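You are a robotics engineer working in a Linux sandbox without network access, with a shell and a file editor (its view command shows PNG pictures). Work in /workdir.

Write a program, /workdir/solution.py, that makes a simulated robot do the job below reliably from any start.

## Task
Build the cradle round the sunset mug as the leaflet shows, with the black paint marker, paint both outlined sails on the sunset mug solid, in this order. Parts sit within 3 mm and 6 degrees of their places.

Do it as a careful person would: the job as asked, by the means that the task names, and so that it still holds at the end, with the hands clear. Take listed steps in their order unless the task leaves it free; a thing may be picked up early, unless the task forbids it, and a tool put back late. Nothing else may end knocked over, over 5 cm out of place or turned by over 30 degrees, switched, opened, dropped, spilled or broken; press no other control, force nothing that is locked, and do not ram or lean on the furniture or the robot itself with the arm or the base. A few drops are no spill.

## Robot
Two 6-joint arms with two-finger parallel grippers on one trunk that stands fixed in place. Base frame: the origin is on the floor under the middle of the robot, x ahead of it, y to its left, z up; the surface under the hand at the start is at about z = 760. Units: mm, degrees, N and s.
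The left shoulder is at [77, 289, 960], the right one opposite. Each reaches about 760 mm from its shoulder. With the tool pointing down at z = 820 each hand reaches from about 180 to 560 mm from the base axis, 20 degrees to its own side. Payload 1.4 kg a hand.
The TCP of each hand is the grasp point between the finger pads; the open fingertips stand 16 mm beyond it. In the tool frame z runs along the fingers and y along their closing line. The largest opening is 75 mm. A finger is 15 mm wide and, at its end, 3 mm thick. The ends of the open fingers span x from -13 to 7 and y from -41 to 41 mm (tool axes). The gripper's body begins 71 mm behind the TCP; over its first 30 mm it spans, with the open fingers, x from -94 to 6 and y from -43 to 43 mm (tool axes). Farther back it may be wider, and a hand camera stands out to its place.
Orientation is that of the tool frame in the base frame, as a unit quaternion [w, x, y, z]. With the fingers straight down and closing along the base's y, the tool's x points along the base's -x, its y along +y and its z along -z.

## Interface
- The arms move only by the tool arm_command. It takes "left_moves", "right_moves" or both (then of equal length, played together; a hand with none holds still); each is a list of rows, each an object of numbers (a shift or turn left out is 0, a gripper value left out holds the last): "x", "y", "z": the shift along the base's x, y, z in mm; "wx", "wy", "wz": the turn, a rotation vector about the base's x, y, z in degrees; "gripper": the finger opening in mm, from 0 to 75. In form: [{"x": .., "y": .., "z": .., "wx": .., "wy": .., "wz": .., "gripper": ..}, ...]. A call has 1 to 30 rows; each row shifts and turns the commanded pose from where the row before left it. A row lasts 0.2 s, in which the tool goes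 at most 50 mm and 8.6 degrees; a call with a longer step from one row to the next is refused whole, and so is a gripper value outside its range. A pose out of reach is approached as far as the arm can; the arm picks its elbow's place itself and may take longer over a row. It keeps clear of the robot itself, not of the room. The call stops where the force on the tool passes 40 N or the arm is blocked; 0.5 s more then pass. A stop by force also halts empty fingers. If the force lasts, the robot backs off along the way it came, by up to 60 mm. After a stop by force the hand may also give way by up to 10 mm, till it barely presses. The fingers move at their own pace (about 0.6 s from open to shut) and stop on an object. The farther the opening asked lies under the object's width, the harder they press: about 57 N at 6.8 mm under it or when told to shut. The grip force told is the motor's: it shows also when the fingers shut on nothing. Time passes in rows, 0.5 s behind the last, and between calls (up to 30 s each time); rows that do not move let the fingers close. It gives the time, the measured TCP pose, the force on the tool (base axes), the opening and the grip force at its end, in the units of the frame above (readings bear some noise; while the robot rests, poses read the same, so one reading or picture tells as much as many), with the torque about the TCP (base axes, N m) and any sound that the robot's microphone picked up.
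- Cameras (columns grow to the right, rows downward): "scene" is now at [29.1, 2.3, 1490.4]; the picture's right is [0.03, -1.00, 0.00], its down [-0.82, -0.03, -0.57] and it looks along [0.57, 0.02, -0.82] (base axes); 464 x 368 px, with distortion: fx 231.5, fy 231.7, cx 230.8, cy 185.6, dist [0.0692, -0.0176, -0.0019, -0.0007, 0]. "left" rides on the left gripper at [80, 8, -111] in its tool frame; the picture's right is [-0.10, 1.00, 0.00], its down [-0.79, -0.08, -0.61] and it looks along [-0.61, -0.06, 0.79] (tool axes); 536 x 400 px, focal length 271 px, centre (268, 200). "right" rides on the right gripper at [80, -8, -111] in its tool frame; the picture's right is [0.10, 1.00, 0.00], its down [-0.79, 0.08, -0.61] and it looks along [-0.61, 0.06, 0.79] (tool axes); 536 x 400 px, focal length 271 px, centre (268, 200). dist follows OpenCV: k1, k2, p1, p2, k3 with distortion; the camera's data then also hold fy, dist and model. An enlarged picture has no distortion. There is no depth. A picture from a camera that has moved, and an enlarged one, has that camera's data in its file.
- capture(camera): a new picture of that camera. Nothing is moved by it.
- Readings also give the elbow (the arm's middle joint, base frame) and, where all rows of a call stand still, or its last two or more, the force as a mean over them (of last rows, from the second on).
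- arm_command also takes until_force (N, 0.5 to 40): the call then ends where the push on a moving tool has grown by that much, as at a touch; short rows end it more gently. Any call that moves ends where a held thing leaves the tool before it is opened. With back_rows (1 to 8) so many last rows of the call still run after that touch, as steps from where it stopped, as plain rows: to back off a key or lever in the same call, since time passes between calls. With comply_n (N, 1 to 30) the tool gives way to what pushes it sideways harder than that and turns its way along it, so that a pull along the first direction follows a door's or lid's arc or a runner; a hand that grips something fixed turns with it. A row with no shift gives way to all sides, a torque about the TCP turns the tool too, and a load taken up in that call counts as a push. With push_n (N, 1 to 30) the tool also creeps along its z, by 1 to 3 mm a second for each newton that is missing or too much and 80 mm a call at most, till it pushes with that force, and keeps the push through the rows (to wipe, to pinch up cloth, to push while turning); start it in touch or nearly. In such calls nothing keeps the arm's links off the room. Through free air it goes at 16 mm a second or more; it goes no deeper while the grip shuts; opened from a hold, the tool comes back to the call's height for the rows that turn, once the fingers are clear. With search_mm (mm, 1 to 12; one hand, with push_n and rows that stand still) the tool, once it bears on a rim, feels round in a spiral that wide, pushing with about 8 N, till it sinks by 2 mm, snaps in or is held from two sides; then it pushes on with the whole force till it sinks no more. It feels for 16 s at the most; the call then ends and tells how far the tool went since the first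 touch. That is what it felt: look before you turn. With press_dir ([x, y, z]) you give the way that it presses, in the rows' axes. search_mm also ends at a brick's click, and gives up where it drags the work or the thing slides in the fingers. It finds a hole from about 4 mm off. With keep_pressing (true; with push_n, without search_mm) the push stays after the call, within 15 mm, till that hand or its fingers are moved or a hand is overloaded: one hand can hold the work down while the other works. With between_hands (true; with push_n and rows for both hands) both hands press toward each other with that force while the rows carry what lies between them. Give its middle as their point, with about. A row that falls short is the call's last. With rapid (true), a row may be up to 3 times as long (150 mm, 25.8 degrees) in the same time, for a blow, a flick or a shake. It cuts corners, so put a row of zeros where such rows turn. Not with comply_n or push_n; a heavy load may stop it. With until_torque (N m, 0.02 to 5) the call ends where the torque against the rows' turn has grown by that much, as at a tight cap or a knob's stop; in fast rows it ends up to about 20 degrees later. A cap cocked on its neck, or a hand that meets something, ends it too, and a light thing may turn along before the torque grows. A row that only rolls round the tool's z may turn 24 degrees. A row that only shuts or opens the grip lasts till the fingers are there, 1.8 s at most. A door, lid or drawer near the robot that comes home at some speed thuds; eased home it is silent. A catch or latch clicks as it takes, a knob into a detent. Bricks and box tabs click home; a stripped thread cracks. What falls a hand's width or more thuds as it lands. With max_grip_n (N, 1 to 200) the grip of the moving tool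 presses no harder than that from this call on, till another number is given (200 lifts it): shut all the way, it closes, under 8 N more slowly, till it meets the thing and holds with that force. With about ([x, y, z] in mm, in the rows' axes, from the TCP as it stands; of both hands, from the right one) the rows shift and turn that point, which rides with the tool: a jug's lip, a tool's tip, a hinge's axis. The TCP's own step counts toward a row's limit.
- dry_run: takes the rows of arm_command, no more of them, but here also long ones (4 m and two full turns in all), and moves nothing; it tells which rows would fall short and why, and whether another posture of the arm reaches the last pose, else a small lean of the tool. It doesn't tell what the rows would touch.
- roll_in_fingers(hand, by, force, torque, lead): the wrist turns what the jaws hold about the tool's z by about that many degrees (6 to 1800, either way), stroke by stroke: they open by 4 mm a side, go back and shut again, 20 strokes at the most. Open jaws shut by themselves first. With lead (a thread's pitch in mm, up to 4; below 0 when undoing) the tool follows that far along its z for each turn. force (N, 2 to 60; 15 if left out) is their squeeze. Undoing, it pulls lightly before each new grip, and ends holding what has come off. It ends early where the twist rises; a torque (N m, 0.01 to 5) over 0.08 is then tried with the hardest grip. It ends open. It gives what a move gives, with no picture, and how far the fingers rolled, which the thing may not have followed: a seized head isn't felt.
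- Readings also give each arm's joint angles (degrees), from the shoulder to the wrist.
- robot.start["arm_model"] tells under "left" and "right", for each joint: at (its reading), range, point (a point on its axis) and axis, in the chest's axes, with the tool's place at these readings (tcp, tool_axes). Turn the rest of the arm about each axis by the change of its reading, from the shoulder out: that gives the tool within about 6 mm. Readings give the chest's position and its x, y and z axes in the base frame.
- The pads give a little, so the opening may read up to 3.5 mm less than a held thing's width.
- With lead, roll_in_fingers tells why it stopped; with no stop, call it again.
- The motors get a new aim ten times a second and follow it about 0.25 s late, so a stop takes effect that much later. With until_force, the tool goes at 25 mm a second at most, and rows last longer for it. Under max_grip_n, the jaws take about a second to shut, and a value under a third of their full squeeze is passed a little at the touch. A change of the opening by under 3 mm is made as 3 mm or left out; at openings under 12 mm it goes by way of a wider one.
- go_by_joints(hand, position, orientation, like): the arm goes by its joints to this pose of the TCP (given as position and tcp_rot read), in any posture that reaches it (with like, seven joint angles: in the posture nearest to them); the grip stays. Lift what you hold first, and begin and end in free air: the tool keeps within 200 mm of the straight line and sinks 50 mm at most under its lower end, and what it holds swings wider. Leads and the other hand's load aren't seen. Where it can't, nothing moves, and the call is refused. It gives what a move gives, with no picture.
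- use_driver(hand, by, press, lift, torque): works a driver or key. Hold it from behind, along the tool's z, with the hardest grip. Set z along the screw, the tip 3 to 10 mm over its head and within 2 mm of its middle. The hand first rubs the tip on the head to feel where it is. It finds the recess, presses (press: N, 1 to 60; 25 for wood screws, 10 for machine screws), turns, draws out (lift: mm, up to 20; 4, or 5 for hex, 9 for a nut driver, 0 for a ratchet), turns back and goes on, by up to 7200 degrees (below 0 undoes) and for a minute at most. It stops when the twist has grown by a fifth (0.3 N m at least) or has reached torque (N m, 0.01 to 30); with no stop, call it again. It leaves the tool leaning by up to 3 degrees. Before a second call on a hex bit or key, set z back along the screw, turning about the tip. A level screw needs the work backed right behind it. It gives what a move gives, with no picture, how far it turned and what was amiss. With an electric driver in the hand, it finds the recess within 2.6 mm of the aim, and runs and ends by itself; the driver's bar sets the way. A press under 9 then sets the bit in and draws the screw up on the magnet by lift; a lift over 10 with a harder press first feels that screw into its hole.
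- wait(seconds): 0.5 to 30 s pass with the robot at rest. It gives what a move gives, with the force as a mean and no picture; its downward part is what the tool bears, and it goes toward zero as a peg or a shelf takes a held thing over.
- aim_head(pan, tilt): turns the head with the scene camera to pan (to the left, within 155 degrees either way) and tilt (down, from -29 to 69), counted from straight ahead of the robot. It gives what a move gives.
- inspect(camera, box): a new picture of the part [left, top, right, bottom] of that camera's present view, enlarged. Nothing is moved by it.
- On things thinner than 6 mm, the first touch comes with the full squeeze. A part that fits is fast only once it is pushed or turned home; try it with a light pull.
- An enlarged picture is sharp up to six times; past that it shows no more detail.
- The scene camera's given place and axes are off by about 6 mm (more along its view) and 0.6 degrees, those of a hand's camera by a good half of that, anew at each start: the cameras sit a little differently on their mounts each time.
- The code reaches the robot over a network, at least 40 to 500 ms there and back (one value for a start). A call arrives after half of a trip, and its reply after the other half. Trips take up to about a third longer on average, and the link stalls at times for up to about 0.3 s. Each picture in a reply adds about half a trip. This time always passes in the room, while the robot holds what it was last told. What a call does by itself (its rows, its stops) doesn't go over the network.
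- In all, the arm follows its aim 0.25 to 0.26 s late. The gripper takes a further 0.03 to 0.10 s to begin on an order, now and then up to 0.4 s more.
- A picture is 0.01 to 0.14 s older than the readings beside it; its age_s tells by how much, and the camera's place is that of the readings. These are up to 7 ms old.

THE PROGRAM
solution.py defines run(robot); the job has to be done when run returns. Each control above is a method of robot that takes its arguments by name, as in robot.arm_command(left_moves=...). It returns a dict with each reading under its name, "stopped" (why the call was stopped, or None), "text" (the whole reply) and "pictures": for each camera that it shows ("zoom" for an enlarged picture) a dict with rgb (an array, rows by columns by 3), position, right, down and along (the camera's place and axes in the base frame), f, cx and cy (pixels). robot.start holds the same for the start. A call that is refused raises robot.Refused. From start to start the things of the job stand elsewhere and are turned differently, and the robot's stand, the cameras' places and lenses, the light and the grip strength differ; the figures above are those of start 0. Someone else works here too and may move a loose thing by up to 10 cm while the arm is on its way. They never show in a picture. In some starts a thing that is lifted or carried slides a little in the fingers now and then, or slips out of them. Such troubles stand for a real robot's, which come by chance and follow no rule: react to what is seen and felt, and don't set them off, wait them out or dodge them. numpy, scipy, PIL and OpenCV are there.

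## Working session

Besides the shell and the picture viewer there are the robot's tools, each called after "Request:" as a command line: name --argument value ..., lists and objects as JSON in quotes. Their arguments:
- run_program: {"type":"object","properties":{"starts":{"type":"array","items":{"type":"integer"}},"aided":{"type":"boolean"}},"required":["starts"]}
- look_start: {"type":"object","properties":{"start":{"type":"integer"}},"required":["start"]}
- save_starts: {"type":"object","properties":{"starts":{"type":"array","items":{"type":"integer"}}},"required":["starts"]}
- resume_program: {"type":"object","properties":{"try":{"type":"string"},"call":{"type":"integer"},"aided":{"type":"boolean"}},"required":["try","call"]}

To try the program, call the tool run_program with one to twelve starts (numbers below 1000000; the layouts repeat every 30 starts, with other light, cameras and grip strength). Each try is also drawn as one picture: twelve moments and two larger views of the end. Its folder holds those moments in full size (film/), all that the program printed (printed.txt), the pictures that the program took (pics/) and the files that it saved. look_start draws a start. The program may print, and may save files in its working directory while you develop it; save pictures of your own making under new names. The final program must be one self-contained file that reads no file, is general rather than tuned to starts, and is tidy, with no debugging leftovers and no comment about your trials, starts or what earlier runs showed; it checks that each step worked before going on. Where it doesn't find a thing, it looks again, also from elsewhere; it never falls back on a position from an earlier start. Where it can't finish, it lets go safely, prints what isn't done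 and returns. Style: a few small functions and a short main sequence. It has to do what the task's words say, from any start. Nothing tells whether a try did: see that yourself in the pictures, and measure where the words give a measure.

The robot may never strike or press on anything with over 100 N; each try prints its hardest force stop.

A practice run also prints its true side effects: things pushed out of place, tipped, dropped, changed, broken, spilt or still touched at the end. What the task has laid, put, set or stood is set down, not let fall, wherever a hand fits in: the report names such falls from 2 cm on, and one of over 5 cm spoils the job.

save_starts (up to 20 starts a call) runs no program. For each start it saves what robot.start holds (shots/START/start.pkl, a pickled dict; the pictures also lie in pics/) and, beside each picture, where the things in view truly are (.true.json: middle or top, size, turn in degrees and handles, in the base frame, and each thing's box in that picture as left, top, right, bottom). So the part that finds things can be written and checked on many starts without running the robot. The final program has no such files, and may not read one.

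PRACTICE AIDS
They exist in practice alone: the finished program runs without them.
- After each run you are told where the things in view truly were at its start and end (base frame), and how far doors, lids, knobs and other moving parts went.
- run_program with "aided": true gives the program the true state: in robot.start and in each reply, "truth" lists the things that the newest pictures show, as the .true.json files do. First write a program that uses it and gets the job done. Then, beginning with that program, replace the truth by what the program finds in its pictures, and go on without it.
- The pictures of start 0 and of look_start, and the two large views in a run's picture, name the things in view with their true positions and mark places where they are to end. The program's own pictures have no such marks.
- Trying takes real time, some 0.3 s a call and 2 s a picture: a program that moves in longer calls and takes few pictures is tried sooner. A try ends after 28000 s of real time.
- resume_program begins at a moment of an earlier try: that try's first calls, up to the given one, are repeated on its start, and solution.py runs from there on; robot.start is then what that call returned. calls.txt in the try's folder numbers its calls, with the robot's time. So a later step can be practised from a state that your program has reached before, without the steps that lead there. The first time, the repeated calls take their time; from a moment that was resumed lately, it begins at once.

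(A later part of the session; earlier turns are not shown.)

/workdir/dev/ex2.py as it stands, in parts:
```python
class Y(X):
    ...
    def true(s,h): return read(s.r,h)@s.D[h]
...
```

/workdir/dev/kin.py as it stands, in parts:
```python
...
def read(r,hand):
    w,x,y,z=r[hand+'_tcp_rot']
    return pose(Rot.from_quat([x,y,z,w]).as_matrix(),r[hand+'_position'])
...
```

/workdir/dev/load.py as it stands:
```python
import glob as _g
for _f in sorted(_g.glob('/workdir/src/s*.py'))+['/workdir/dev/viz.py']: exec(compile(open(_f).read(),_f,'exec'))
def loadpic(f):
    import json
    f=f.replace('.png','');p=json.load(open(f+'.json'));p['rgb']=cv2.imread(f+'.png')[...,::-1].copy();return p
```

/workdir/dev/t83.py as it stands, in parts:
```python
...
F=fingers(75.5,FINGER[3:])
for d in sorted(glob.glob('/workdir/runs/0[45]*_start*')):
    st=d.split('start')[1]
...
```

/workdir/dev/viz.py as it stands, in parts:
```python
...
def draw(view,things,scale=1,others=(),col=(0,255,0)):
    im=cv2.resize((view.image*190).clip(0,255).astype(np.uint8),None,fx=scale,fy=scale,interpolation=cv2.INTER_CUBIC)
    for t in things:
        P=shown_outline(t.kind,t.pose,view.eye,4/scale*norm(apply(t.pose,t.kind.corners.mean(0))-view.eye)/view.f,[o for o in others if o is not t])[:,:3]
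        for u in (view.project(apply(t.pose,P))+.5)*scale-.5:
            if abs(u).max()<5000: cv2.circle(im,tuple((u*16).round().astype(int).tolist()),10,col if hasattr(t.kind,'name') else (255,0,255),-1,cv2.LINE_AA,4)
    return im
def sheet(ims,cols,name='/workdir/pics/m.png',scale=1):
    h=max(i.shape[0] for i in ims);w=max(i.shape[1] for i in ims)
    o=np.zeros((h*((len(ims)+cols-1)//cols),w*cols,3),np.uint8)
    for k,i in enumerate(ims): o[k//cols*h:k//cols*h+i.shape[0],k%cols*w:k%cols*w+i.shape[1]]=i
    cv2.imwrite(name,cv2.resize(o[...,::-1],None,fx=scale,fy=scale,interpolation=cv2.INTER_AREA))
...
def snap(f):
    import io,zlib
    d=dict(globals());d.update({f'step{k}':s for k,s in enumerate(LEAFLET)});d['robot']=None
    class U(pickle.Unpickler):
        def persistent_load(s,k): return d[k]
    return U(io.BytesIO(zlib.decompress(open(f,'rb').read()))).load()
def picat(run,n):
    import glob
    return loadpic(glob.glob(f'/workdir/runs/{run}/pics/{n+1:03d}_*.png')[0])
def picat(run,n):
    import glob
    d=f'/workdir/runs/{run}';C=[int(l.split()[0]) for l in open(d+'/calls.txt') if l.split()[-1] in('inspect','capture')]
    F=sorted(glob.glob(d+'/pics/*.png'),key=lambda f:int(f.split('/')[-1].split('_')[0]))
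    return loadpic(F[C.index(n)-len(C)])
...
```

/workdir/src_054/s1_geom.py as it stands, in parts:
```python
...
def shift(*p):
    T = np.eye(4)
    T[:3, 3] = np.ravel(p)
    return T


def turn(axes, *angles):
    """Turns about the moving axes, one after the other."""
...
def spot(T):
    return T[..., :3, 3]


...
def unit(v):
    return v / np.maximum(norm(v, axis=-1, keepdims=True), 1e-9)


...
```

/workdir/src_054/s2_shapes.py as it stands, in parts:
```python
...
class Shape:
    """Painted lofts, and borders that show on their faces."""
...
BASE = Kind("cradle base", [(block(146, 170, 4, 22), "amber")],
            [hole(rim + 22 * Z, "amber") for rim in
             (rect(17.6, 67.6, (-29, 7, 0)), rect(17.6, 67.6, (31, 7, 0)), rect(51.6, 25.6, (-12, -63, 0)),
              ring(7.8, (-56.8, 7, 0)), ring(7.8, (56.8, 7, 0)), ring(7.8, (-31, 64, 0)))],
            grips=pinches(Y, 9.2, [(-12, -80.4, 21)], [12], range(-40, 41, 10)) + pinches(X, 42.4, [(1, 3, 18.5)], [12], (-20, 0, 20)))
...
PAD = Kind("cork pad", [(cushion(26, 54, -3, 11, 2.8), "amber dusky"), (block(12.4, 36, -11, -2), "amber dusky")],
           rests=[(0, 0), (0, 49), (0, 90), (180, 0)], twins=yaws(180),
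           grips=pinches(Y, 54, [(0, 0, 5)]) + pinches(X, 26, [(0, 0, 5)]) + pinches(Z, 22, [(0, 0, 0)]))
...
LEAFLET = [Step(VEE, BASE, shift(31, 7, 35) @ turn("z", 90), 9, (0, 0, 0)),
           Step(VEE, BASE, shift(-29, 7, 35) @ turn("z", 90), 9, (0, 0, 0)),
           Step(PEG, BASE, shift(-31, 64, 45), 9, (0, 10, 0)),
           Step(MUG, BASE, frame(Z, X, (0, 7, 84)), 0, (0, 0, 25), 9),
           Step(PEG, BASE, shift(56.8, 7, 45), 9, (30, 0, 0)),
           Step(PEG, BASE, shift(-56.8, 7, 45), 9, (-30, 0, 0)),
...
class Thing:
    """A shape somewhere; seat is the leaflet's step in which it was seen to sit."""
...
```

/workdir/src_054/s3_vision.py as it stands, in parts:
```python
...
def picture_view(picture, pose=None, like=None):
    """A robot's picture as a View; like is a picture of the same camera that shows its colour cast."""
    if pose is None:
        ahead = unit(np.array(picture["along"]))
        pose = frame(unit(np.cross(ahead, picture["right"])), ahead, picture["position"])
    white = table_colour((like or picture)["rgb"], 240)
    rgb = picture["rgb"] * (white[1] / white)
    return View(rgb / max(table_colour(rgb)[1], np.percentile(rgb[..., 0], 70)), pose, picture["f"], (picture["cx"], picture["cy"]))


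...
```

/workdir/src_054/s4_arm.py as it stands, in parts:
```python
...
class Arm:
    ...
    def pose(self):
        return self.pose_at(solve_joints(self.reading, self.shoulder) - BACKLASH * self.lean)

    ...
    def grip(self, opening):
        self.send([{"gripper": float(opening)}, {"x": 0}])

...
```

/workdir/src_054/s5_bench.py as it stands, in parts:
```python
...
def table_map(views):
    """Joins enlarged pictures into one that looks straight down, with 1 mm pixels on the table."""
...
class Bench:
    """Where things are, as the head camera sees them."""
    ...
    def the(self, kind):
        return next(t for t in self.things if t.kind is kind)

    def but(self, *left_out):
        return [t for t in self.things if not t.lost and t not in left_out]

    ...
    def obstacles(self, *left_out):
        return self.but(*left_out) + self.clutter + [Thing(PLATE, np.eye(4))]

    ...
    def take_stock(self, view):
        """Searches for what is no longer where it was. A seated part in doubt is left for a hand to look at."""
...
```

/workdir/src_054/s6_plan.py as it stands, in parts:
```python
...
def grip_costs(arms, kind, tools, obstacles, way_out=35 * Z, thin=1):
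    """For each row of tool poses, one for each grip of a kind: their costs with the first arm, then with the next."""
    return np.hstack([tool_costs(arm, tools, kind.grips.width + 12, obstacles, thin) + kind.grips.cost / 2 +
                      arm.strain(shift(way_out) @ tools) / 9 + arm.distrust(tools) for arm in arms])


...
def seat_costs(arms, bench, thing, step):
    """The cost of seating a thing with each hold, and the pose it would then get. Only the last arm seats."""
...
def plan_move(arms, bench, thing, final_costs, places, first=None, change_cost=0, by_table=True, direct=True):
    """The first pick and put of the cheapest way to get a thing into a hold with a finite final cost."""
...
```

Request:
run_program --starts '[210,211,212,213,214,215,216,217]'

```text
start 210: the program ran to its end; ended at 1817 s after 1061 calls; force stops 1, the hardest at 40 N; side effects: none; picture: runs/055_start210/film.png
truly, at the start (base frame, mm): vee block middle [410.0, 102.0, 792.0], turned -88.0 degrees; vee block middle [462.0, 103.0, 792.0], turned -88.0 degrees; stop peg middle [438.0, 25.0, 802.0], turned -88.0 degrees; stop peg middle [439.0, -19.0, 802.0], turned -88.0 degrees; stop peg middle [440.0, -63.0, 802.0], turned -88.0 degrees; hand rest middle [393.0, 14.0, 803.0], turned -161.0 degrees; cork pad middle [368.0, 264.0, 772.0], turned -18.0 degrees; sunset mug middle [590.0, -165.0, 792.0], turned -83.0 degrees; black paint marker middle [454.0, -217.0, 766.0], turned 144.0 degrees; hair dryer middle [553.0, 405.0, 789.0], turned -152.0 degrees; small ware board middle [436.0, 85.0, 770.0], turned -88.0 degrees; hair dryer switch middle [598.0, 396.0, 805.0], slid to -0.0 (shut 0.0, open 16.0); cradle base middle [575.0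, -355.0, 771.0], turned -90.0 degrees
truly, at the end (base frame, mm): vee block middle [389.0, -274.0, 795.0], turned 179.0 degrees; vee block middle [388.0, -334.0, 795.0], turned -1.0 degrees; stop peg middle [387.0, -361.0, 805.0], turned -123.0 degrees; stop peg middle [388.0, -248.0, 805.0], turned 55.0 degrees; stop peg middle [330.0, -334.0, 805.0], turned -12.0 degrees; hand rest middle [458.0, -317.0, 806.0], turned 179.0 degrees; cork pad middle [458.0, -317.0, 842.0], turned -2.0 degrees; sunset mug middle [367.0, -303.0, 844.0], turned -1.0 degrees; black paint marker middle [334.0, -509.0, 766.0], turned 150.0 degrees; cap of the black marker middle [482.0, -535.0, 766.0], turned -64.0 degrees; test tile middle [480.0, -690.0, 763.0], turned -82.0 degrees; cradle base middle [395.0, -305.0, 771.0], turned -1.0 degrees; hair dryer middle [553.0, 405.0, 789.0], turned -152.0 degrees; sponge middle [460.0, -850.0, 776.0]
truly, parts that move: hair dryer switch slides from 0 (shut) to 16 (open) mm: -0 at the start, -0 to -0 on the way, -0 at the end; wheel head turns from 0 (shut) to 360 (open) degrees: -0 at the start, -0 to -0 on the way, -0 at the end; nib of the black marker slides from 0 (shut) to 3 (open) mm: -0 at the start, -0 to -0 on the way, -0 at the end
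Trying again: the right arm stopped in row 10 (right hand): the force on the tool passed its limit at 40 N (the readings are from after the stop); the commanded pose is now the measured one
The cradle is built and both sails are painted solid.

start 211: the program ran to its end; ended at 2376 s after 1568 calls; force stops 0; side effects: none; picture: runs/055_start211/film.png
truly, at the start (base frame, mm): vee block middle [471.0, 106.0, 792.0], turned -91.0 degrees; vee block middle [523.0, 106.0, 792.0], turned -91.0 degrees; stop peg middle [496.0, 28.0, 802.0], turned -91.0 degrees; stop peg middle [496.0, -16.0, 802.0], turned -91.0 degrees; stop peg middle [496.0, -60.0, 802.0], turned -91.0 degrees; hand rest middle [429.0, 163.0, 793.0], turned 14.0 degrees; cork pad middle [574.0, 219.0, 773.0], turned -15.0 degrees; sunset mug middle [640.0, -165.0, 792.0], turned -83.0 degrees; black paint marker middle [527.0, -244.0, 766.0], turned 139.0 degrees; hair dryer middle [603.0, 405.0, 789.0], turned -152.0 degrees; cradle base middle [625.0, -355.0, 771.0], turned -90.0 degrees; small ware board middle [497.0, 88.0, 770.0], turned -91.0 degrees; hair dryer switch middle [648.0, 396.0, 805.0], slid to -0.0 (shut 0.0, open 16.0)
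truly, at the end (base frame, mm): vee block middle [410.0, -278.0, 795.0], turned 178.0 degrees; vee block middle [408.0, -338.0, 795.0], turned 178.0 degrees; stop peg middle [406.0, -364.0, 805.0], turned -158.0 degrees; stop peg middle [410.0, -251.0, 805.0], turned 80.0 degrees; stop peg middle [350.0, -337.0, 805.0], turned -129.0 degrees; hand rest middle [478.0, -322.0, 806.0], turned -2.0 degrees; cork pad middle [477.0, -322.0, 842.0], turned -2.0 degrees; sunset mug middle [388.0, -307.0, 844.0], turned -2.0 degrees; black paint marker middle [342.0, -522.0, 766.0], turned 150.0 degrees; cap of the black marker middle [528.0, -563.0, 766.0], turned -69.0 degrees; cradle base middle [415.0, -308.0, 771.0], turned -2.0 degrees; test tile middle [530.0, -690.0, 763.0], turned -82.0 degrees
truly, parts that move: hair dryer switch slides from 0 (shut) to 16 (open) mm: -0 at the start, -0 to -0 on the way, -0 at the end; wheel head turns from 0 (shut) to 360 (open) degrees: -0 at the start, -0 to -0 on the way, -0 at the end; nib of the black marker slides from 0 (shut) to 3 (open) mm: -0 at the start, -0 to 0.5 on the way, -0 at the end
Trying again: no way to take hold of the cork pad
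Trying again: no way to take hold of the cork pad
Trying again: no way to take hold of the cork pad
Trying again: no way to take hold of the cork pad
Trying again: no way to take hold of the cork pad
Trying again: no way to take hold of the cork pad
Trying again: no way to take hold of the cork pad
The cradle is built and both sails are painted solid.

start 212: the program ran to its end; ended at 2251 s after 1426 calls; force stops 0; side effects: none; picture: runs/055_start212/film.png
truly, at the start (base frame, mm): vee block middle [468.0, 191.0, 792.0], turned -92.0 degrees; vee block middle [520.0, 189.0, 792.0], turned -92.0 degrees; stop peg middle [492.0, 112.0, 802.0], turned -92.0 degrees; stop peg middle [490.0, 68.0, 802.0], turned -92.0 degrees; stop peg middle [489.0, 24.0, 802.0], turned -92.0 degrees; hand rest middle [496.0, 267.0, 803.0], turned -92.0 degrees; cork pad middle [568.0, 87.0, 773.0], turned -28.0 degrees; sunset mug middle [640.0, -65.0, 792.0], turned -83.0 degrees; black paint marker middle [504.0, -156.0, 766.0], turned 165.0 degrees; hair dryer middle [603.0, 505.0, 789.0], turned -152.0 degrees; small ware board middle [493.0, 172.0, 770.0], turned -92.0 degrees; cradle base middle [625.0, -255.0, 771.0], turned -90.0 degrees
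truly, at the end (base frame, mm): vee block middle [409.0, -269.0, 795.0], turned 178.0 degrees; vee block middle [407.0, -328.0, 795.0], turned -2.0 degrees; stop peg middle [405.0, -356.0, 805.0], turned 42.0 degrees; stop peg middle [409.0, -243.0, 805.0], turned -142.0 degrees; stop peg middle [349.0, -328.0, 805.0], turned -125.0 degrees; hand rest middle [477.0, -314.0, 806.0], turned -3.0 degrees; cork pad middle [477.0, -314.0, 842.0], turned 177.0 degrees; sunset mug middle [387.0, -299.0, 844.0], turned -2.0 degrees; black paint marker middle [348.0, -519.0, 766.0], turned 150.0 degrees; test tile middle [530.0, -590.0, 763.0], turned -82.0 degrees; cradle base middle [414.0, -300.0, 771.0], turned -2.0 degrees; sponge middle [510.0, -750.0, 776.0]; hair dryer middle [603.0, 505.0, 789.0], turned -152.0 degrees
truly, parts that move: wheel head turns from 0 (shut) to 360 (open) degrees: -0 at the start, -0 to -0 on the way, -0 at the end; nib of the black marker slides from 0 (shut) to 3 (open) mm: -0 at the start, -0 to -0 on the way, -0 at the end; hair dryer switch slides from 0 (shut) to 16 (open) mm: -0 at the start, -0 to -0 on the way, -0 at the end
Trying again: the left arm stopped in row 3 (left hand): the held thing left the tool; the commanded pose is now the measured one
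Trying again: the fingers missed the sunset mug
The cradle is built and both sails are painted solid.

start 213: the program ran to its end; ended at 2523 s after 1373 calls; force stops 0; side effects: none; picture: runs/055_start213/film.png
truly, at the start (base frame, mm): vee block middle [419.0, 188.0, 792.0], turned -90.0 degrees; vee block middle [471.0, 188.0, 792.0], turned -90.0 degrees; stop peg middle [445.0, 110.0, 802.0], turned -90.0 degrees; stop peg middle [445.0, 66.0, 802.0], turned -90.0 degrees; stop peg middle [445.0, 22.0, 802.0], turned -90.0 degrees; hand rest middle [518.0, 319.0, 796.0], turned 158.0 degrees; cork pad middle [385.0, 376.0, 771.0], turned 96.0 degrees; sunset mug middle [590.0, -65.0, 792.0], turned -83.0 degrees; black paint marker middle [420.0, -164.0, 766.0], turned 157.0 degrees; small ware board middle [445.0, 170.0, 770.0], turned -90.0 degrees; wheel head middle [615.0, 250.0, 816.0], turned to 0.2 degrees (shut 0.0, open 360.0); banding wheel middle [615.0, 250.0, 780.0], turned -90.0 degrees; hair dryer switch middle [598.0, 496.0, 805.0], slid to -0.0 (shut 0.0, open 16.0); hair dryer middle [553.0, 505.0, 789.0], turned -152.0 degrees; cradle base middle [575.0, -255.0, 771.0], turned -90.0 degrees
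truly, at the end (base frame, mm): vee block middle [411.0, -266.0, 795.0], turned 177.0 degrees; vee block middle [408.0, -326.0, 795.0], turned -3.0 degrees; stop peg middle [407.0, -353.0, 805.0], turned -39.0 degrees; stop peg middle [412.0, -240.0, 805.0], turned 72.0 degrees; stop peg middle [351.0, -325.0, 805.0], turned -119.0 degrees; hand rest middle [479.0, -312.0, 806.0], turned -3.0 degrees; cork pad middle [479.0, -311.0, 842.0], turned -4.0 degrees; sunset mug middle [388.0, -296.0, 844.0], turned -3.0 degrees; black paint marker middle [342.0, -518.0, 766.0], turned -30.0 degrees; test tile middle [480.0, -590.0, 763.0], turned -82.0 degrees; sponge middle [460.0, -750.0, 776.0]; cap of the black marker middle [515.0, -469.0, 766.0], turned -52.0 degrees; hair dryer middle [553.0, 505.0, 789.0], turned -152.0 degrees; cradle base middle [417.0, -297.0, 771.0], turned -3.0 degrees; hair dryer switch middle [598.0, 496.0, 805.0], slid to -0.0 (shut 0.0, open 16.0)
truly, parts that move: wheel head turns from 0 (shut) to 360 (open) degrees: 0.2 at the start, 0.1 to 0.2 on the way, 0.1 at the end; hair dryer switch slides from 0 (shut) to 16 (open) mm: -0 at the start, -0 to -0 on the way, -0 at the end; nib of the black marker slides from 0 (shut) to 3 (open) mm: -0 at the start, -0 to -0 on the way, -0 at the end
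The cradle is built and both sails are painted solid.

start 214: the program ran to its end; ended at 2232 s after 1390 calls; force stops 0; side effects: none; picture: runs/055_start214/film.png
truly, at the start (base frame, mm): vee block middle [469.0, 188.0, 792.0], turned -90.0 degrees; vee block middle [521.0, 188.0, 792.0], turned -90.0 degrees; stop peg middle [495.0, 110.0, 802.0], turned -90.0 degrees; stop peg middle [495.0, 66.0, 802.0], turned -90.0 degrees; stop peg middle [495.0, 22.0, 802.0], turned -90.0 degrees; hand rest middle [428.0, 378.0, 793.0], turned -167.0 degrees; cork pad middle [569.0, 99.0, 773.0], turned 4.0 degrees; sunset mug middle [640.0, -65.0, 792.0], turned -83.0 degrees; black paint marker middle [497.0, -99.0, 766.0], turned 164.0 degrees; small ware board middle [495.0, 170.0, 770.0], turned -90.0 degrees; wheel head middle [665.0, 250.0, 816.0], turned to -0.0 degrees (shut 0.0, open 360.0); banding wheel middle [665.0, 250.0, 780.0], turned -90.0 degrees
truly, at the end (base frame, mm): vee block middle [394.0, -266.0, 795.0], turned 177.0 degrees; vee block middle [390.0, -325.0, 795.0], turned -3.0 degrees; stop peg middle [388.0, -354.0, 805.0], turned 48.0 degrees; stop peg middle [395.0, -240.0, 805.0], turned -143.0 degrees; stop peg middle [333.0, -325.0, 805.0], turned -120.0 degrees; hand rest middle [461.0, -313.0, 806.0], turned 177.0 degrees; cork pad middle [461.0, -313.0, 842.0], turned 177.0 degrees; sunset mug middle [371.0, -296.0, 844.0], turned -3.0 degrees; black paint marker middle [331.0, -521.0, 766.0], turned -30.0 degrees; cradle base middle [399.0, -297.0, 771.0], turned -4.0 degrees; test tile middle [530.0, -590.0, 763.0], turned -82.0 degrees; sponge middle [510.0, -750.0, 776.0]; hair dryer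 middle [603.0, 505.0, 789.0], turned -152.0 degrees
truly, parts that move: wheel head turns from 0 (shut) to 360 (open) degrees: -0 at the start, -0 to -0 on the way, -0 at the end; hair dryer switch slides from 0 (shut) to 16 (open) mm: -0 at the start, -0 to -0 on the way, -0 at the end; nib of the black marker slides from 0 (shut) to 3 (open) mm: -0 at the start, -0 to -0 on the way, -0 at the end
Trying again: the cork pad sits askew in the fingers
The cradle is built and both sails are painted solid.

start 215: the program ran to its end; ended at 3085 s after 1649 calls; force stops 0; side effects: none; picture: runs/055_start215/film.png
truly, at the start (base frame, mm): vee block middle [505.0, 255.0, 792.0], turned -95.0 degrees; vee block middle [557.0, 250.0, 792.0], turned -95.0 degrees; stop peg middle [524.0, 175.0, 802.0], turned -95.0 degrees; stop peg middle [521.0, 131.0, 802.0], turned -95.0 degrees; stop peg middle [517.0, 87.0, 802.0], turned -95.0 degrees; hand rest middle [623.0, 153.0, 772.0], turned -153.0 degrees; cork pad middle [493.0, 427.0, 772.0], turned 86.0 degrees; sunset mug middle [690.0, -15.0, 792.0], turned -83.0 degrees; black paint marker middle [568.0, -133.0, 766.0], turned 146.0 degrees; small ware board middle [530.0, 235.0, 770.0], turned -95.0 degrees; wheel head middle [715.0, 300.0, 816.0], turned to -0.0 degrees (shut 0.0, open 360.0); banding wheel middle [715.0, 300.0, 780.0], turned -90.0 degrees
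truly, at the end (base frame, mm): vee block middle [399.0, -267.0, 795.0], turned -3.0 degrees; vee block middle [396.0, -326.0, 795.0], turned -3.0 degrees; stop peg middle [394.0, -354.0, 805.0], turned 7.0 degrees; stop peg middle [400.0, -241.0, 805.0], turned -170.0 degrees; stop peg middle [339.0, -325.0, 805.0], turned -73.0 degrees; hand rest middle [466.0, -313.0, 806.0], turned 177.0 degrees; cork pad middle [466.0, -312.0, 842.0], turned -3.0 degrees; sunset mug middle [377.0, -297.0, 844.0], turned -3.0 degrees; black paint marker middle [378.0, -523.0, 766.0], turned -30.0 degrees; cradle base middle [404.0, -298.0, 771.0], turned -3.0 degrees; sponge middle [560.0, -700.0, 776.0]; test tile middle [580.0, -540.0, 763.0], turned -82.0 degrees
truly, parts that move: wheel head turns from 0 (shut) to 360 (open) degrees: -0 at the start, -0 to -0 on the way, -0 at the end; nib of the black marker slides from 0 (shut) to 3 (open) mm: -0 at the start, -0 to -0 on the way, -0 at the end; hair dryer switch slides from 0 (shut) to 16 (open) mm: -0 at the start, -0 to -0 on the way, -0 at the end
Trying again: the hand rest is not seen where it should be
The cradle is built and both sails are painted solid.

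start 216: the program ran to its end; ended at 1910 s after 1293 calls; force stops 0; side effects: none; picture: runs/055_start216/film.png
truly, at the start (base frame, mm): vee block middle [407.0, 104.0, 792.0], turned -85.0 degrees; vee block middle [459.0, 108.0, 792.0], turned -85.0 degrees; stop peg middle [439.0, 28.0, 802.0], turned -85.0 degrees; stop peg middle [443.0, -16.0, 802.0], turned -85.0 degrees; stop peg middle [447.0, -60.0, 802.0], turned -85.0 degrees; hand rest middle [427.0, 182.0, 803.0], turned -85.0 degrees; cork pad middle [389.0, 289.0, 773.0], turned 100.0 degrees; sunset mug middle [590.0, -165.0, 792.0], turned -83.0 degrees; black paint marker middle [416.0, -216.0, 766.0], turned 153.0 degrees; small ware board middle [434.0, 88.0, 770.0], turned -85.0 degrees; hair dryer middle [553.0, 405.0, 789.0], turned -152.0 degrees; hair dryer switch middle [598.0, 396.0, 805.0], slid to -0.0 (shut 0.0, open 16.0); cradle base middle [575.0, -355.0, 771.0], turned -90.0 degrees; wheel head middle [615.0, 150.0, 816.0], turned to -0.0 degrees (shut 0.0, open 360.0)
truly, at the end (base frame, mm): vee block middle [406.0, -332.0, 795.0], turned 179.0 degrees; vee block middle [407.0, -272.0, 795.0], turned 179.0 degrees; stop peg middle [405.0, -360.0, 805.0], turned 34.0 degrees; stop peg middle [407.0, -246.0, 805.0], turned 65.0 degrees; stop peg middle [349.0, -332.0, 805.0], turned -120.0 degrees; hand rest middle [476.0, -315.0, 806.0], turned -1.0 degrees; cork pad middle [476.0, -315.0, 842.0], turned 179.0 degrees; sunset mug middle [386.0, -303.0, 844.0], turned -1.0 degrees; black paint marker middle [353.0, -502.0, 766.0], turned 150.0 degrees; cap of the black marker middle [490.0, -527.0, 766.0], turned -56.0 degrees; test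 tile middle [480.0, -690.0, 763.0], turned -82.0 degrees; cradle base middle [414.0, -303.0, 771.0], turned -1.0 degrees; hair dryer middle [553.0, 405.0, 789.0], turned -152.0 degrees; sponge middle [460.0, -850.0, 776.0]
truly, parts that move: hair dryer switch slides from 0 (shut) to 16 (open) mm: -0 at the start, -0 to -0 on the way, -0 at the end; wheel head turns from 0 (shut) to 360 (open) degrees: -0 at the start, -0 to -0 on the way, -0 at the end; nib of the black marker slides from 0 (shut) to 3 (open) mm: -0 at the start, -0 to -0 on the way, -0 at the end
Trying again: the fingers missed the vee block
The cradle is built and both sails are painted solid.

start 217: the program ran to its end; ended at 2112 s after 1558 calls; force stops 0; side effects: none; picture: runs/055_start217/film.png
truly, at the start (base frame, mm): vee block middle [476.0, 230.0, 792.0], turned -87.0 degrees; vee block middle [528.0, 233.0, 792.0], turned -87.0 degrees; stop peg middle [506.0, 154.0, 802.0], turned -87.0 degrees; stop peg middle [508.0, 110.0, 802.0], turned -87.0 degrees; stop peg middle [511.0, 66.0, 802.0], turned -87.0 degrees; hand rest middle [426.0, 386.0, 799.0], turned -92.0 degrees; cork pad middle [509.0, 418.0, 773.0], turned -95.0 degrees; sunset mug middle [640.0, -15.0, 792.0], turned -83.0 degrees; black paint marker middle [476.0, -72.0, 766.0], turned 151.0 degrees; hair dryer middle [603.0, 555.0, 789.0], turned -152.0 degrees; small ware board middle [503.0, 213.0, 770.0], turned -87.0 degrees; cradle base middle [625.0, -205.0, 771.0], turned -90.0 degrees
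truly, at the end (base frame, mm): vee block middle [393.0, -224.0, 795.0], turned -176.0 degrees; vee block middle [397.0, -284.0, 795.0], turned 4.0 degrees; stop peg middle [398.0, -311.0, 805.0], turned -160.0 degrees; stop peg middle [391.0, -198.0, 805.0], turned 23.0 degrees; stop peg middle [341.0, -290.0, 805.0], turned -46.0 degrees; hand rest middle [465.0, -262.0, 806.0], turned -176.0 degrees; cork pad middle [465.0, -262.0, 842.0], turned -176.0 degrees; sunset mug middle [374.0, -257.0, 844.0], turned 4.0 degrees; black paint marker middle [344.0, -509.0, 766.0], turned -29.0 degrees; test tile middle [530.0, -540.0, 763.0], turned -82.0 degrees; sponge middle [510.0, -700.0, 776.0]; cradle base middle [402.0, -254.0, 771.0], turned 4.0 degrees; cap of the black marker middle [544.0, -385.0, 766.0], turned -57.0 degrees; hair dryer middle [603.0, 555.0, 789.0], turned -152.0 degrees
truly, parts that move: wheel head turns from 0 (shut) to 360 (open) degrees: -0 at the start, -0 to -0 on the way, -0 at the end; nib of the black marker slides from 0 (shut) to 3 (open) mm: -0 at the start, -0 to 0.5 on the way, -0 at the end; hair dryer switch slides from 0 (shut) to 16 (open) mm: -0 at the start, -0 to -0 on the way, -0 at the end
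The cradle is built and both sails are painted solid.
```

```bash
cd /workdir/dev; cat > chk.py <<'E'
import numpy as np,sys
NOM=[(-7,31),(-7,-29),(-7,56.8),(-7,-56.8),(-64,-31),(63,-12),(63,-12),(-28,0)]
def chk(name,base,yaw,pts):
    pts=np.array(pts,float);best=None
    for dy in np.linspace(-.5,.5,11):
        a=np.radians(yaw+dy);R=np.array([[np.cos(a),-np.sin(a)],[np.sin(a),np.cos(a)]])
        N=np.array(NOM)@R.T+base;e=np.linalg.norm(pts[:,None]-N,axis=2).min(1)
        if best is None or (e**2).sum()<(best**2).sum(): best=e
    print(name,best.round(1),'max %.1f'%best.max())
E
cat > c55.py <<'E'
from chk import chk
chk(210,(395,-305),-1,[(389,-274),(388,-334),(387,-361),(388,-248),(330,-334),(458,-317),(458,-317),(367,-303)])
chk(211,(415,-308),-2,[(410,-278),(408,-338),(406,-364),(410,-251),(350,-337),(478,-322),(477,-322),(388,-307)])
chk(212,(414,-300),-2,[(409,-269),(407,-328),(405,-356),(409,-243),(349,-328),(477,-314),(477,-314),(387,-299)])
chk(213,(417,-297),-3,[(411,-266),(408,-326),(407,-353),(412,-240),(351,-325),(479,-312),(479,-311),(388,-296)])
chk(214,(399,-297),-4,[(394,-266),(390,-325),(388,-354),(395,-240),(333,-325),(461,-313),(461,-313),(371,-296)])
chk(215,(404,-298),-3,[(399,-267),(396,-326),(394,-354),(400,-241),(339,-325),(466,-313),(466,-312),(377,-297)])
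chk(216,(414,-303),-1,[(406,-332),(407,-272),(405,-360),(407,-246),(349,-332),(476,-315),(476,-315),(386,-303)])
chk(217,(402,-254),4,[(393,-224),(397,-284),(398,-311),(391,-198),(341,-290),(465,-262),(465,-262),(374,-257)])
E
python c55.py
cat > t84.py <<'E'
# last tight zoom of the sails in final-build runs
exec(open('load.py').read())
import sys,glob,json
ims=[]
for d in [d for g in sys.argv[1:] for d in sorted(glob.glob('/workdir/runs/'+g))]:
    F=sorted(glob.glob(d+'/pics/*_zoom.json'),key=lambda f:int(f.split('/')[-1].split('_')[0]))[-70:]
    fs=np.array([(j:=json.load(open(f)))['f']*(j['position'][2]<1300) for f in F]);k=np.flatnonzero(fs>.8*fs.max())[-1]
    im=loadpic(F[k][:-5])['rgb'];im=cv2.resize(im,None,fx=400/max(im.shape[:2]),fy=400/max(im.shape[:2]),interpolation=cv2.INTER_AREA)
    cv2.putText(im,d[-3:],(5,20),0,.6,(255,0,255),2);ims.append(im)
sheet(ims,4)
E
python t84.py '055*'
```

```text
210 [0.6 0.4 0.7 0.8 1.2 0.9 0.9 1.6] max 1.6
211 [1.6 1.6 0.6 0.1 0.1 0.4 0.6 1. ] max 1.6
212 [0.9 1.3 0.5 0.1 0.6 0.6 0.6 1. ] max 1.3
213 [0.5 0.8 0.7 0.5 0.7 0.5 0.8 1.1] max 1.1
214 [0.4 0.6 0.9 0.5 1.  0.2 0.2 0.7] max 1.0
215 [0.6 0.7 0.5 0.2 0.9 0.3 1.1 1. ] max 1.1
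216 [0.6 0.4 1.2 0.8 1.2 1.2 1.2 0.4] max 1.2
217 [0.5 0.6 0.9 0.2 1.  0.7 0.7 1.1] max 1.1
```

View /workdir/pics/m.png

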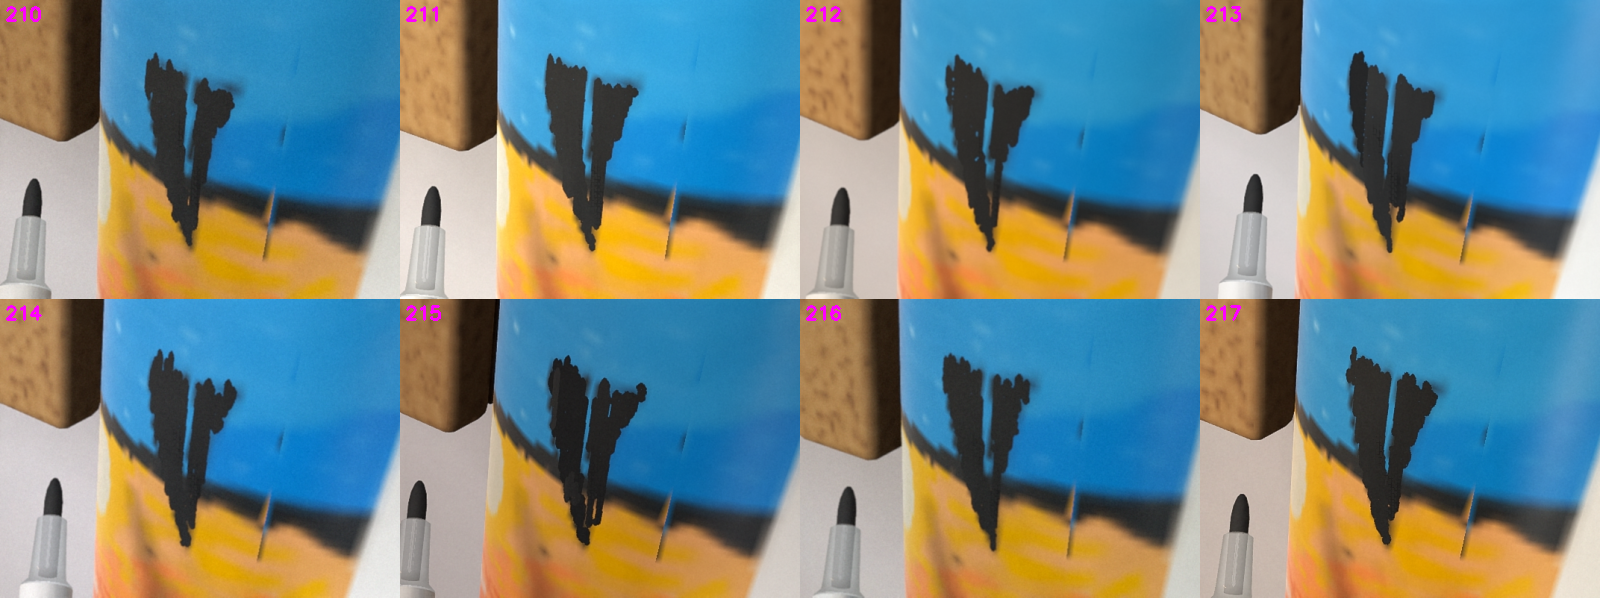

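View /workdir/runs/055_start211/film.png

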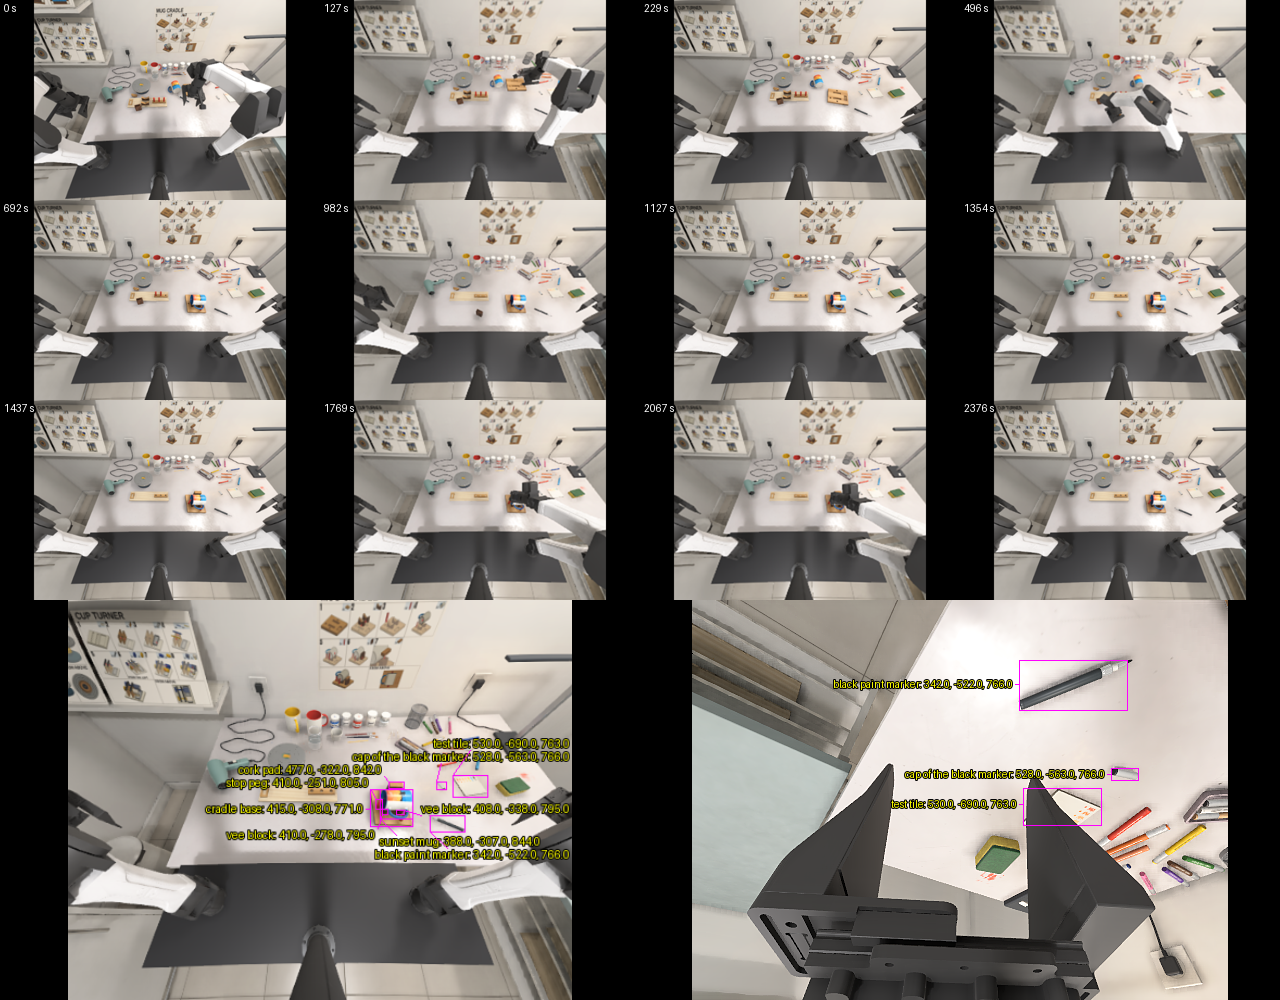

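```bash
cd /workdir/dev; awk '$2>1050 && $2<1360 {printf "%s:%d:%s ", $1,$2,substr($4,1,3)}' ../runs/055_start211/calls.txt; echo; grep -n -i -E "stop|force" ../runs/055_start210/calls.txt | head; head -3 ../runs/055_start210/calls.txt
```

```text
486:1051:arm 487:1057:arm 488:1058:arm 489:1058:cap 490:1059:ins 491:1059:ins 492:1059:ins 493:1060:ins 494:1060:ins 495:1060:ins 496:1068:arm 497:1068:ins 498:1079:arm 499:1079:cap 500:1079:ins 501:1080:ins 502:1080:ins 503:1080:ins 504:1080:ins 505:1081:ins 506:1090:arm 507:1092:arm 508:1092:ins 509:1105:arm 510:1107:arm 511:1107:cap 512:1107:ins 513:1107:ins 514:1108:ins 515:1108:ins 516:1108:ins 517:1108:ins 518:1115:arm 519:1116:ins 520:1126:arm 521:1127:cap 522:1127:ins 523:1127:ins 524:1127:ins 525:1128:ins 526:1128:ins 527:1128:ins 528:1138:arm 529:1139:arm 530:1139:ins 531:1152:arm 532:1153:arm 533:1153:cap 534:1153:ins 535:1154:ins 536:1154:ins 537:1154:ins 538:1155:ins 539:1155:ins 540:1162:arm 541:1162:ins 542:1174:arm 543:1174:cap 544:1174:ins 545:1174:ins 546:1175:ins 547:1175:ins 548:1175:ins 549:1175:ins 550:1185:arm 551:1187:arm 552:1187:ins 553:1200:arm 554:1202:arm 555:1202:cap 556:1202:ins 557:1202:ins 558:1202:ins 559:1203:ins 560:1203:ins 561:1203:ins 562:1211:arm 563:1211:ins 564:1222:arm 565:1223:cap 566:1223:ins 567:1223:ins 568:1223:ins 569:1224:ins 570:1224:ins 571:1224:ins 572:1234:arm 573:1235:arm 574:1235:ins 575:1243:arm 576:1248:arm 577:1248:ins 578:1253:arm 579:1258:arm 580:1259:arm 581:1262:arm 582:1262:ins 583:1270:arm 584:1270:ins 585:1272:arm 586:1275:arm 587:1276:arm 588:1277:arm 589:1281:arm 590:1287:arm 591:1289:arm 592:1289:cap 593:1289:ins 594:1290:ins 595:1290:ins 596:1290:ins 597:1290:ins 598:1291:ins 599:1302:arm 600:1302:ins 601:1311:arm 602:1317:arm 603:1317:ins 604:1321:arm 605:1323:arm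 606:1324:arm 607:1325:arm 608:1328:arm 609:1328:ins 610:1333:arm 611:1333:ins 612:1334:arm 613:1337:arm 614:1338:arm 615:1339:arm 616:1342:arm 617:1344:arm 618:1350:arm 619:1353:arm 620:1353:cap 621:1353:ins 622:1354:ins 623:1354:ins 624:1354:ins 625:1355:ins 626:1355:ins 
1 2.6 s aim_head
2 6.2 s arm_command
3 11.0 s arm_command
```

```bash
cd /workdir/dev; cat > t85.py <<'E'
exec(open('load.py').read())
run='055_start211'
C=[(int(l.split()[0]),l.split()[-1]) for l in open(f'/workdir/runs/{run}/calls.txt')]
caps=[n for i,(n,k) in enumerate(C) if k=='capture' and all(c[1]=='inspect' for c in C[i+1:i+7])]
mp=lambda c:table_map([picture_view(picat(run,k)) for k in range(c+1,c+7)])
b=Bench(None);b.take_stock(mp(caps[0]));print([(t.kind.name,spot(t.pose).round(),t.lost) for t in b.things],len(b.clutter))
pickle.dump([(np.array(c.kind.lofts[0][0])) for c in b.clutter],open('cl211.pkl','wb'));pickle.dump([t.pose for t in b.things],open('th211.pkl','wb'))
im=draw(b.view,b.but()+b.clutter,scale=2)[200:700,500:1100]
ims=[im]+[picat(run,n)['rgb'] for n in (497,508,574,577,582)]
sheet(ims,3)
E
python t85.py
```

```text
[('cradle base', array([ 619., -349.,  760.]), False), ('ware board', array([490.,  92., 760.]), False), ('sunset mug', array([ 635., -179.,  801.]), False), ('stop peg', array([490., -12., 802.]), False), ('stop peg', array([490.,  32., 802.]), False), ('stop peg', array([490., -56., 802.]), False), ('vee block', array([464., 109., 792.]), False), ('vee block', array([516., 109., 792.]), False), ('hand rest', array([422., 166., 793.]), False), ('cork pad', array([565., 222., 773.]), False), ('black paint marker', array([ 523., -237.,  766.]), False)] 18
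```

View /workdir/pics/m.png

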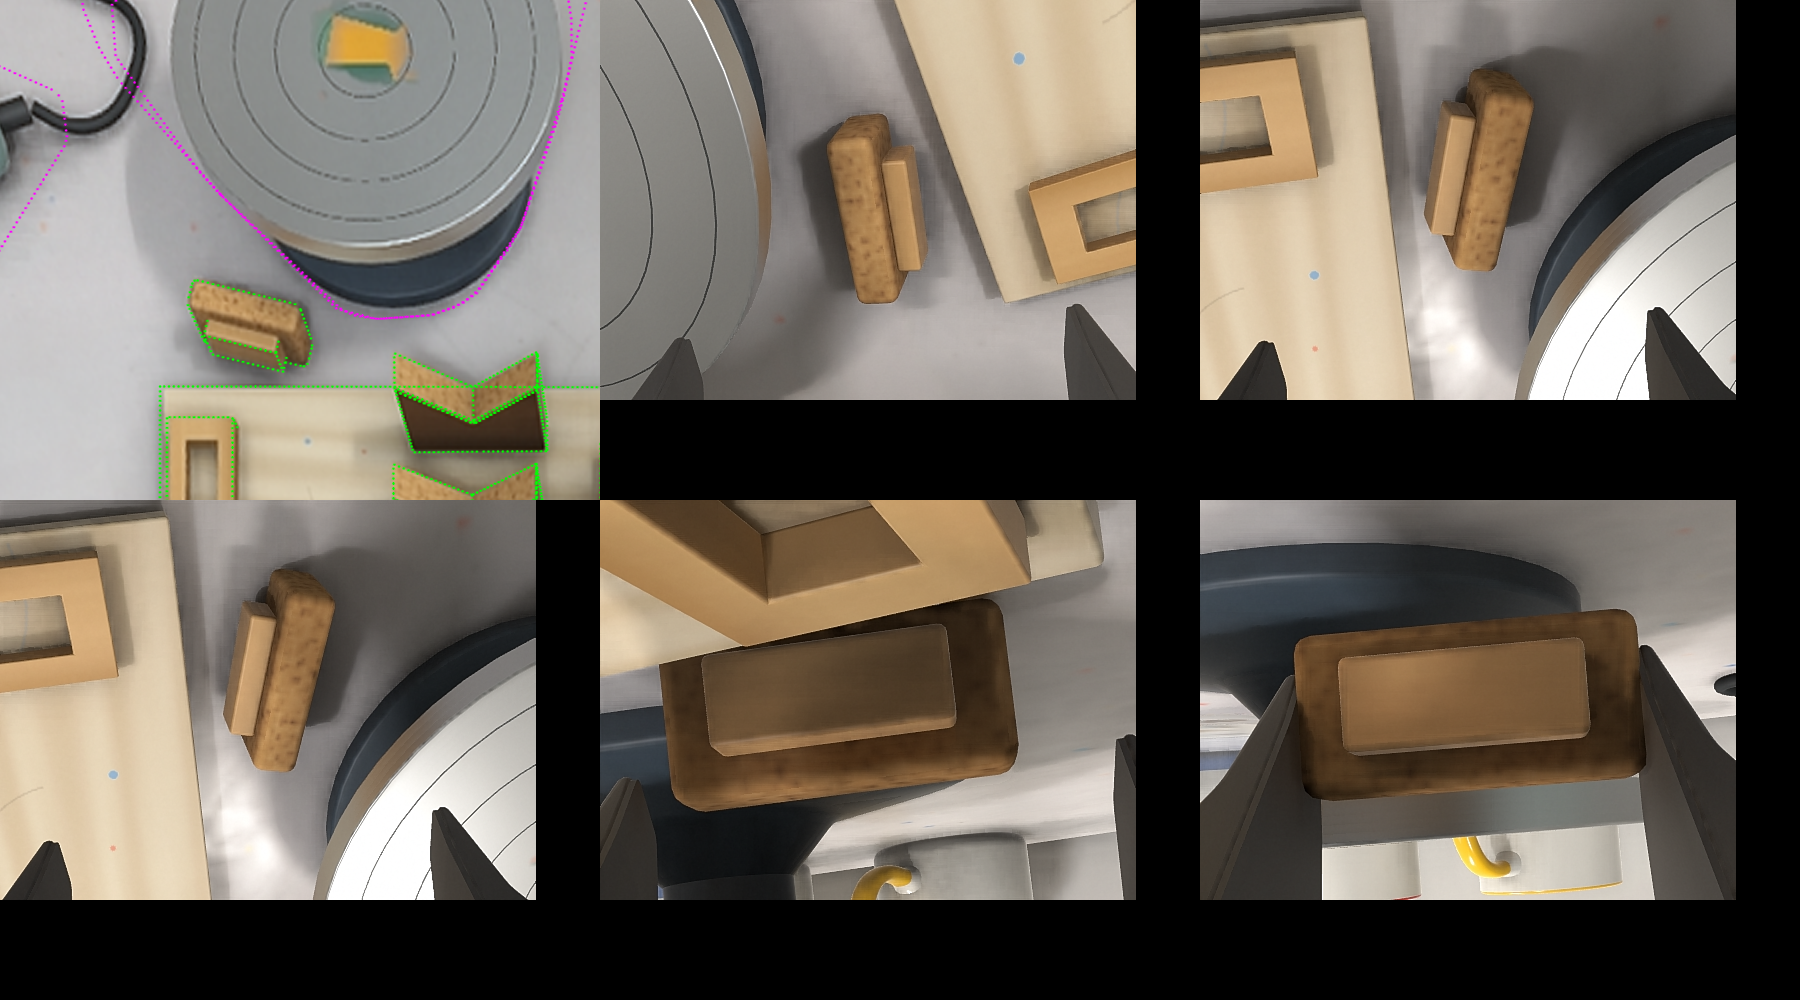

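```bash
cd /workdir/dev; python - <<'E'
import json
for s in (1,601,2,602,4,604,5,605):
    j=json.load(open(f'/workdir/shots/{s}/pics/000_scene.true.json'))
    L=j if isinstance(j,list) else [v for v in j.values() if isinstance(v,list)][0]
    print(s,[(t.get('name'),t.get('middle')) for t in L if t.get('name') in('cork pad','hand rest')])
E
cat > t86.py <<'E'
exec(open('load.py').read())
arms,_,_,_=snap('/workdir/runs/053_start146/'+sorted(f.split('/')[-1] for f in _g.glob('/workdir/runs/053_start146/snap04*[0-9].pkl'))[-1])
b=Bench(None)
for t,T in zip(b.things,pickle.load(open('th211.pkl','rb'))): t.pose,t.lost=T,False
b.the(BASE).pose=shift(408,-303,760)@turn('z',88)
used=[]
for s in LEAFLET[:-1]:
    t=next(t for t in b.things if t.kind is s.kind and not t.seat);t.pose=b.the(s.host).pose@s.place;t.seat=s
L=pickle.load(open('cl211.pkl','rb'));pad=b.the(PAD);P=pad.pose
fc,pl=seat_costs(arms,b,pad,LEAFLET[-1])
for fl,hh in ((.42,1.2),(.38,1.2),(.34,1.2),(.3,1.2),(.38,1.15),(.34,1.1),(0,0.1)):
    b.clutter=[]
    for rim,top in L:
        h=(top[0,2]-rim[0,2])/1.2;b.clutter.append(Thing(Shape([([rim,rim+h*(hh*Z+fl*unit(rim-rim.mean(0)))],'any')]),np.eye(4)))
    out=[]
    for dx in (-3,0,3,8,14):
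        pad.pose=shift(dx*X)@P
        picks=grip_costs(arms,PAD,(pad.pose@PAD.twins)[:,None]@PAD.grips.pick,b.obstacles(pad))
        p=plan_move(arms,b,pad,fc,pl);out.append('%d/%.1f/t%.0f/w%d'%(np.isfinite(picks).sum(),p.cost,np.degrees(np.arccos(-(pad.pose@p.grip.pick)[2,2])),p.grip.width))
    print(fl,hh,out)
E
python t86.py
```

```text
1 [('hand rest', None), ('cork pad', None)]
601 [('hand rest', None), ('cork pad', None)]
2 [('hand rest', None), ('cork pad', None)]
602 [('hand rest', None), ('cork pad', None)]
4 [('hand rest', None), ('cork pad', None)]
604 [('hand rest', None), ('cork pad', None)]
5 [('hand rest', None), ('cork pad', None)]
605 [('hand rest', None), ('cork pad', None)]
0.42 1.2 ['2/18.7/t50/w54', '0/inf/t90/w54', '0/inf/t90/w54', '0/inf/t90/w54', '0/inf/t90/w54']
0.38 1.2 ['2/17.9/t50/w54', '2/19.0/t50/w54', '0/inf/t90/w54', '0/inf/t90/w54', '0/inf/t90/w54']
0.34 1.2 ['4/15.1/t10/w22', '2/18.1/t50/w54', '2/19.4/t50/w54', '0/inf/t90/w54', '0/inf/t90/w54']
0.3 1.2 ['6/14.0/t0/w22', '2/17.7/t50/w54', '2/18.3/t50/w54', '0/inf/t90/w54', '0/inf/t90/w54']
0.38 1.15 ['2/18.2/t50/w54', '2/19.6/t50/w54', '0/inf/t90/w54', '0/inf/t90/w54', '0/inf/t90/w54']
0.34 1.1 ['6/15.1/t10/w22', '2/18.7/t50/w54', '0/inf/t90/w54', '0/inf/t90/w54', '0/inf/t90/w54']
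0 0.1 ['82/12.9/t10/w54', '86/12.5/t0/w22', '84/12.2/t0/w22', '54/12.4/t10/w22', '20/14.4/t20/w54']
```

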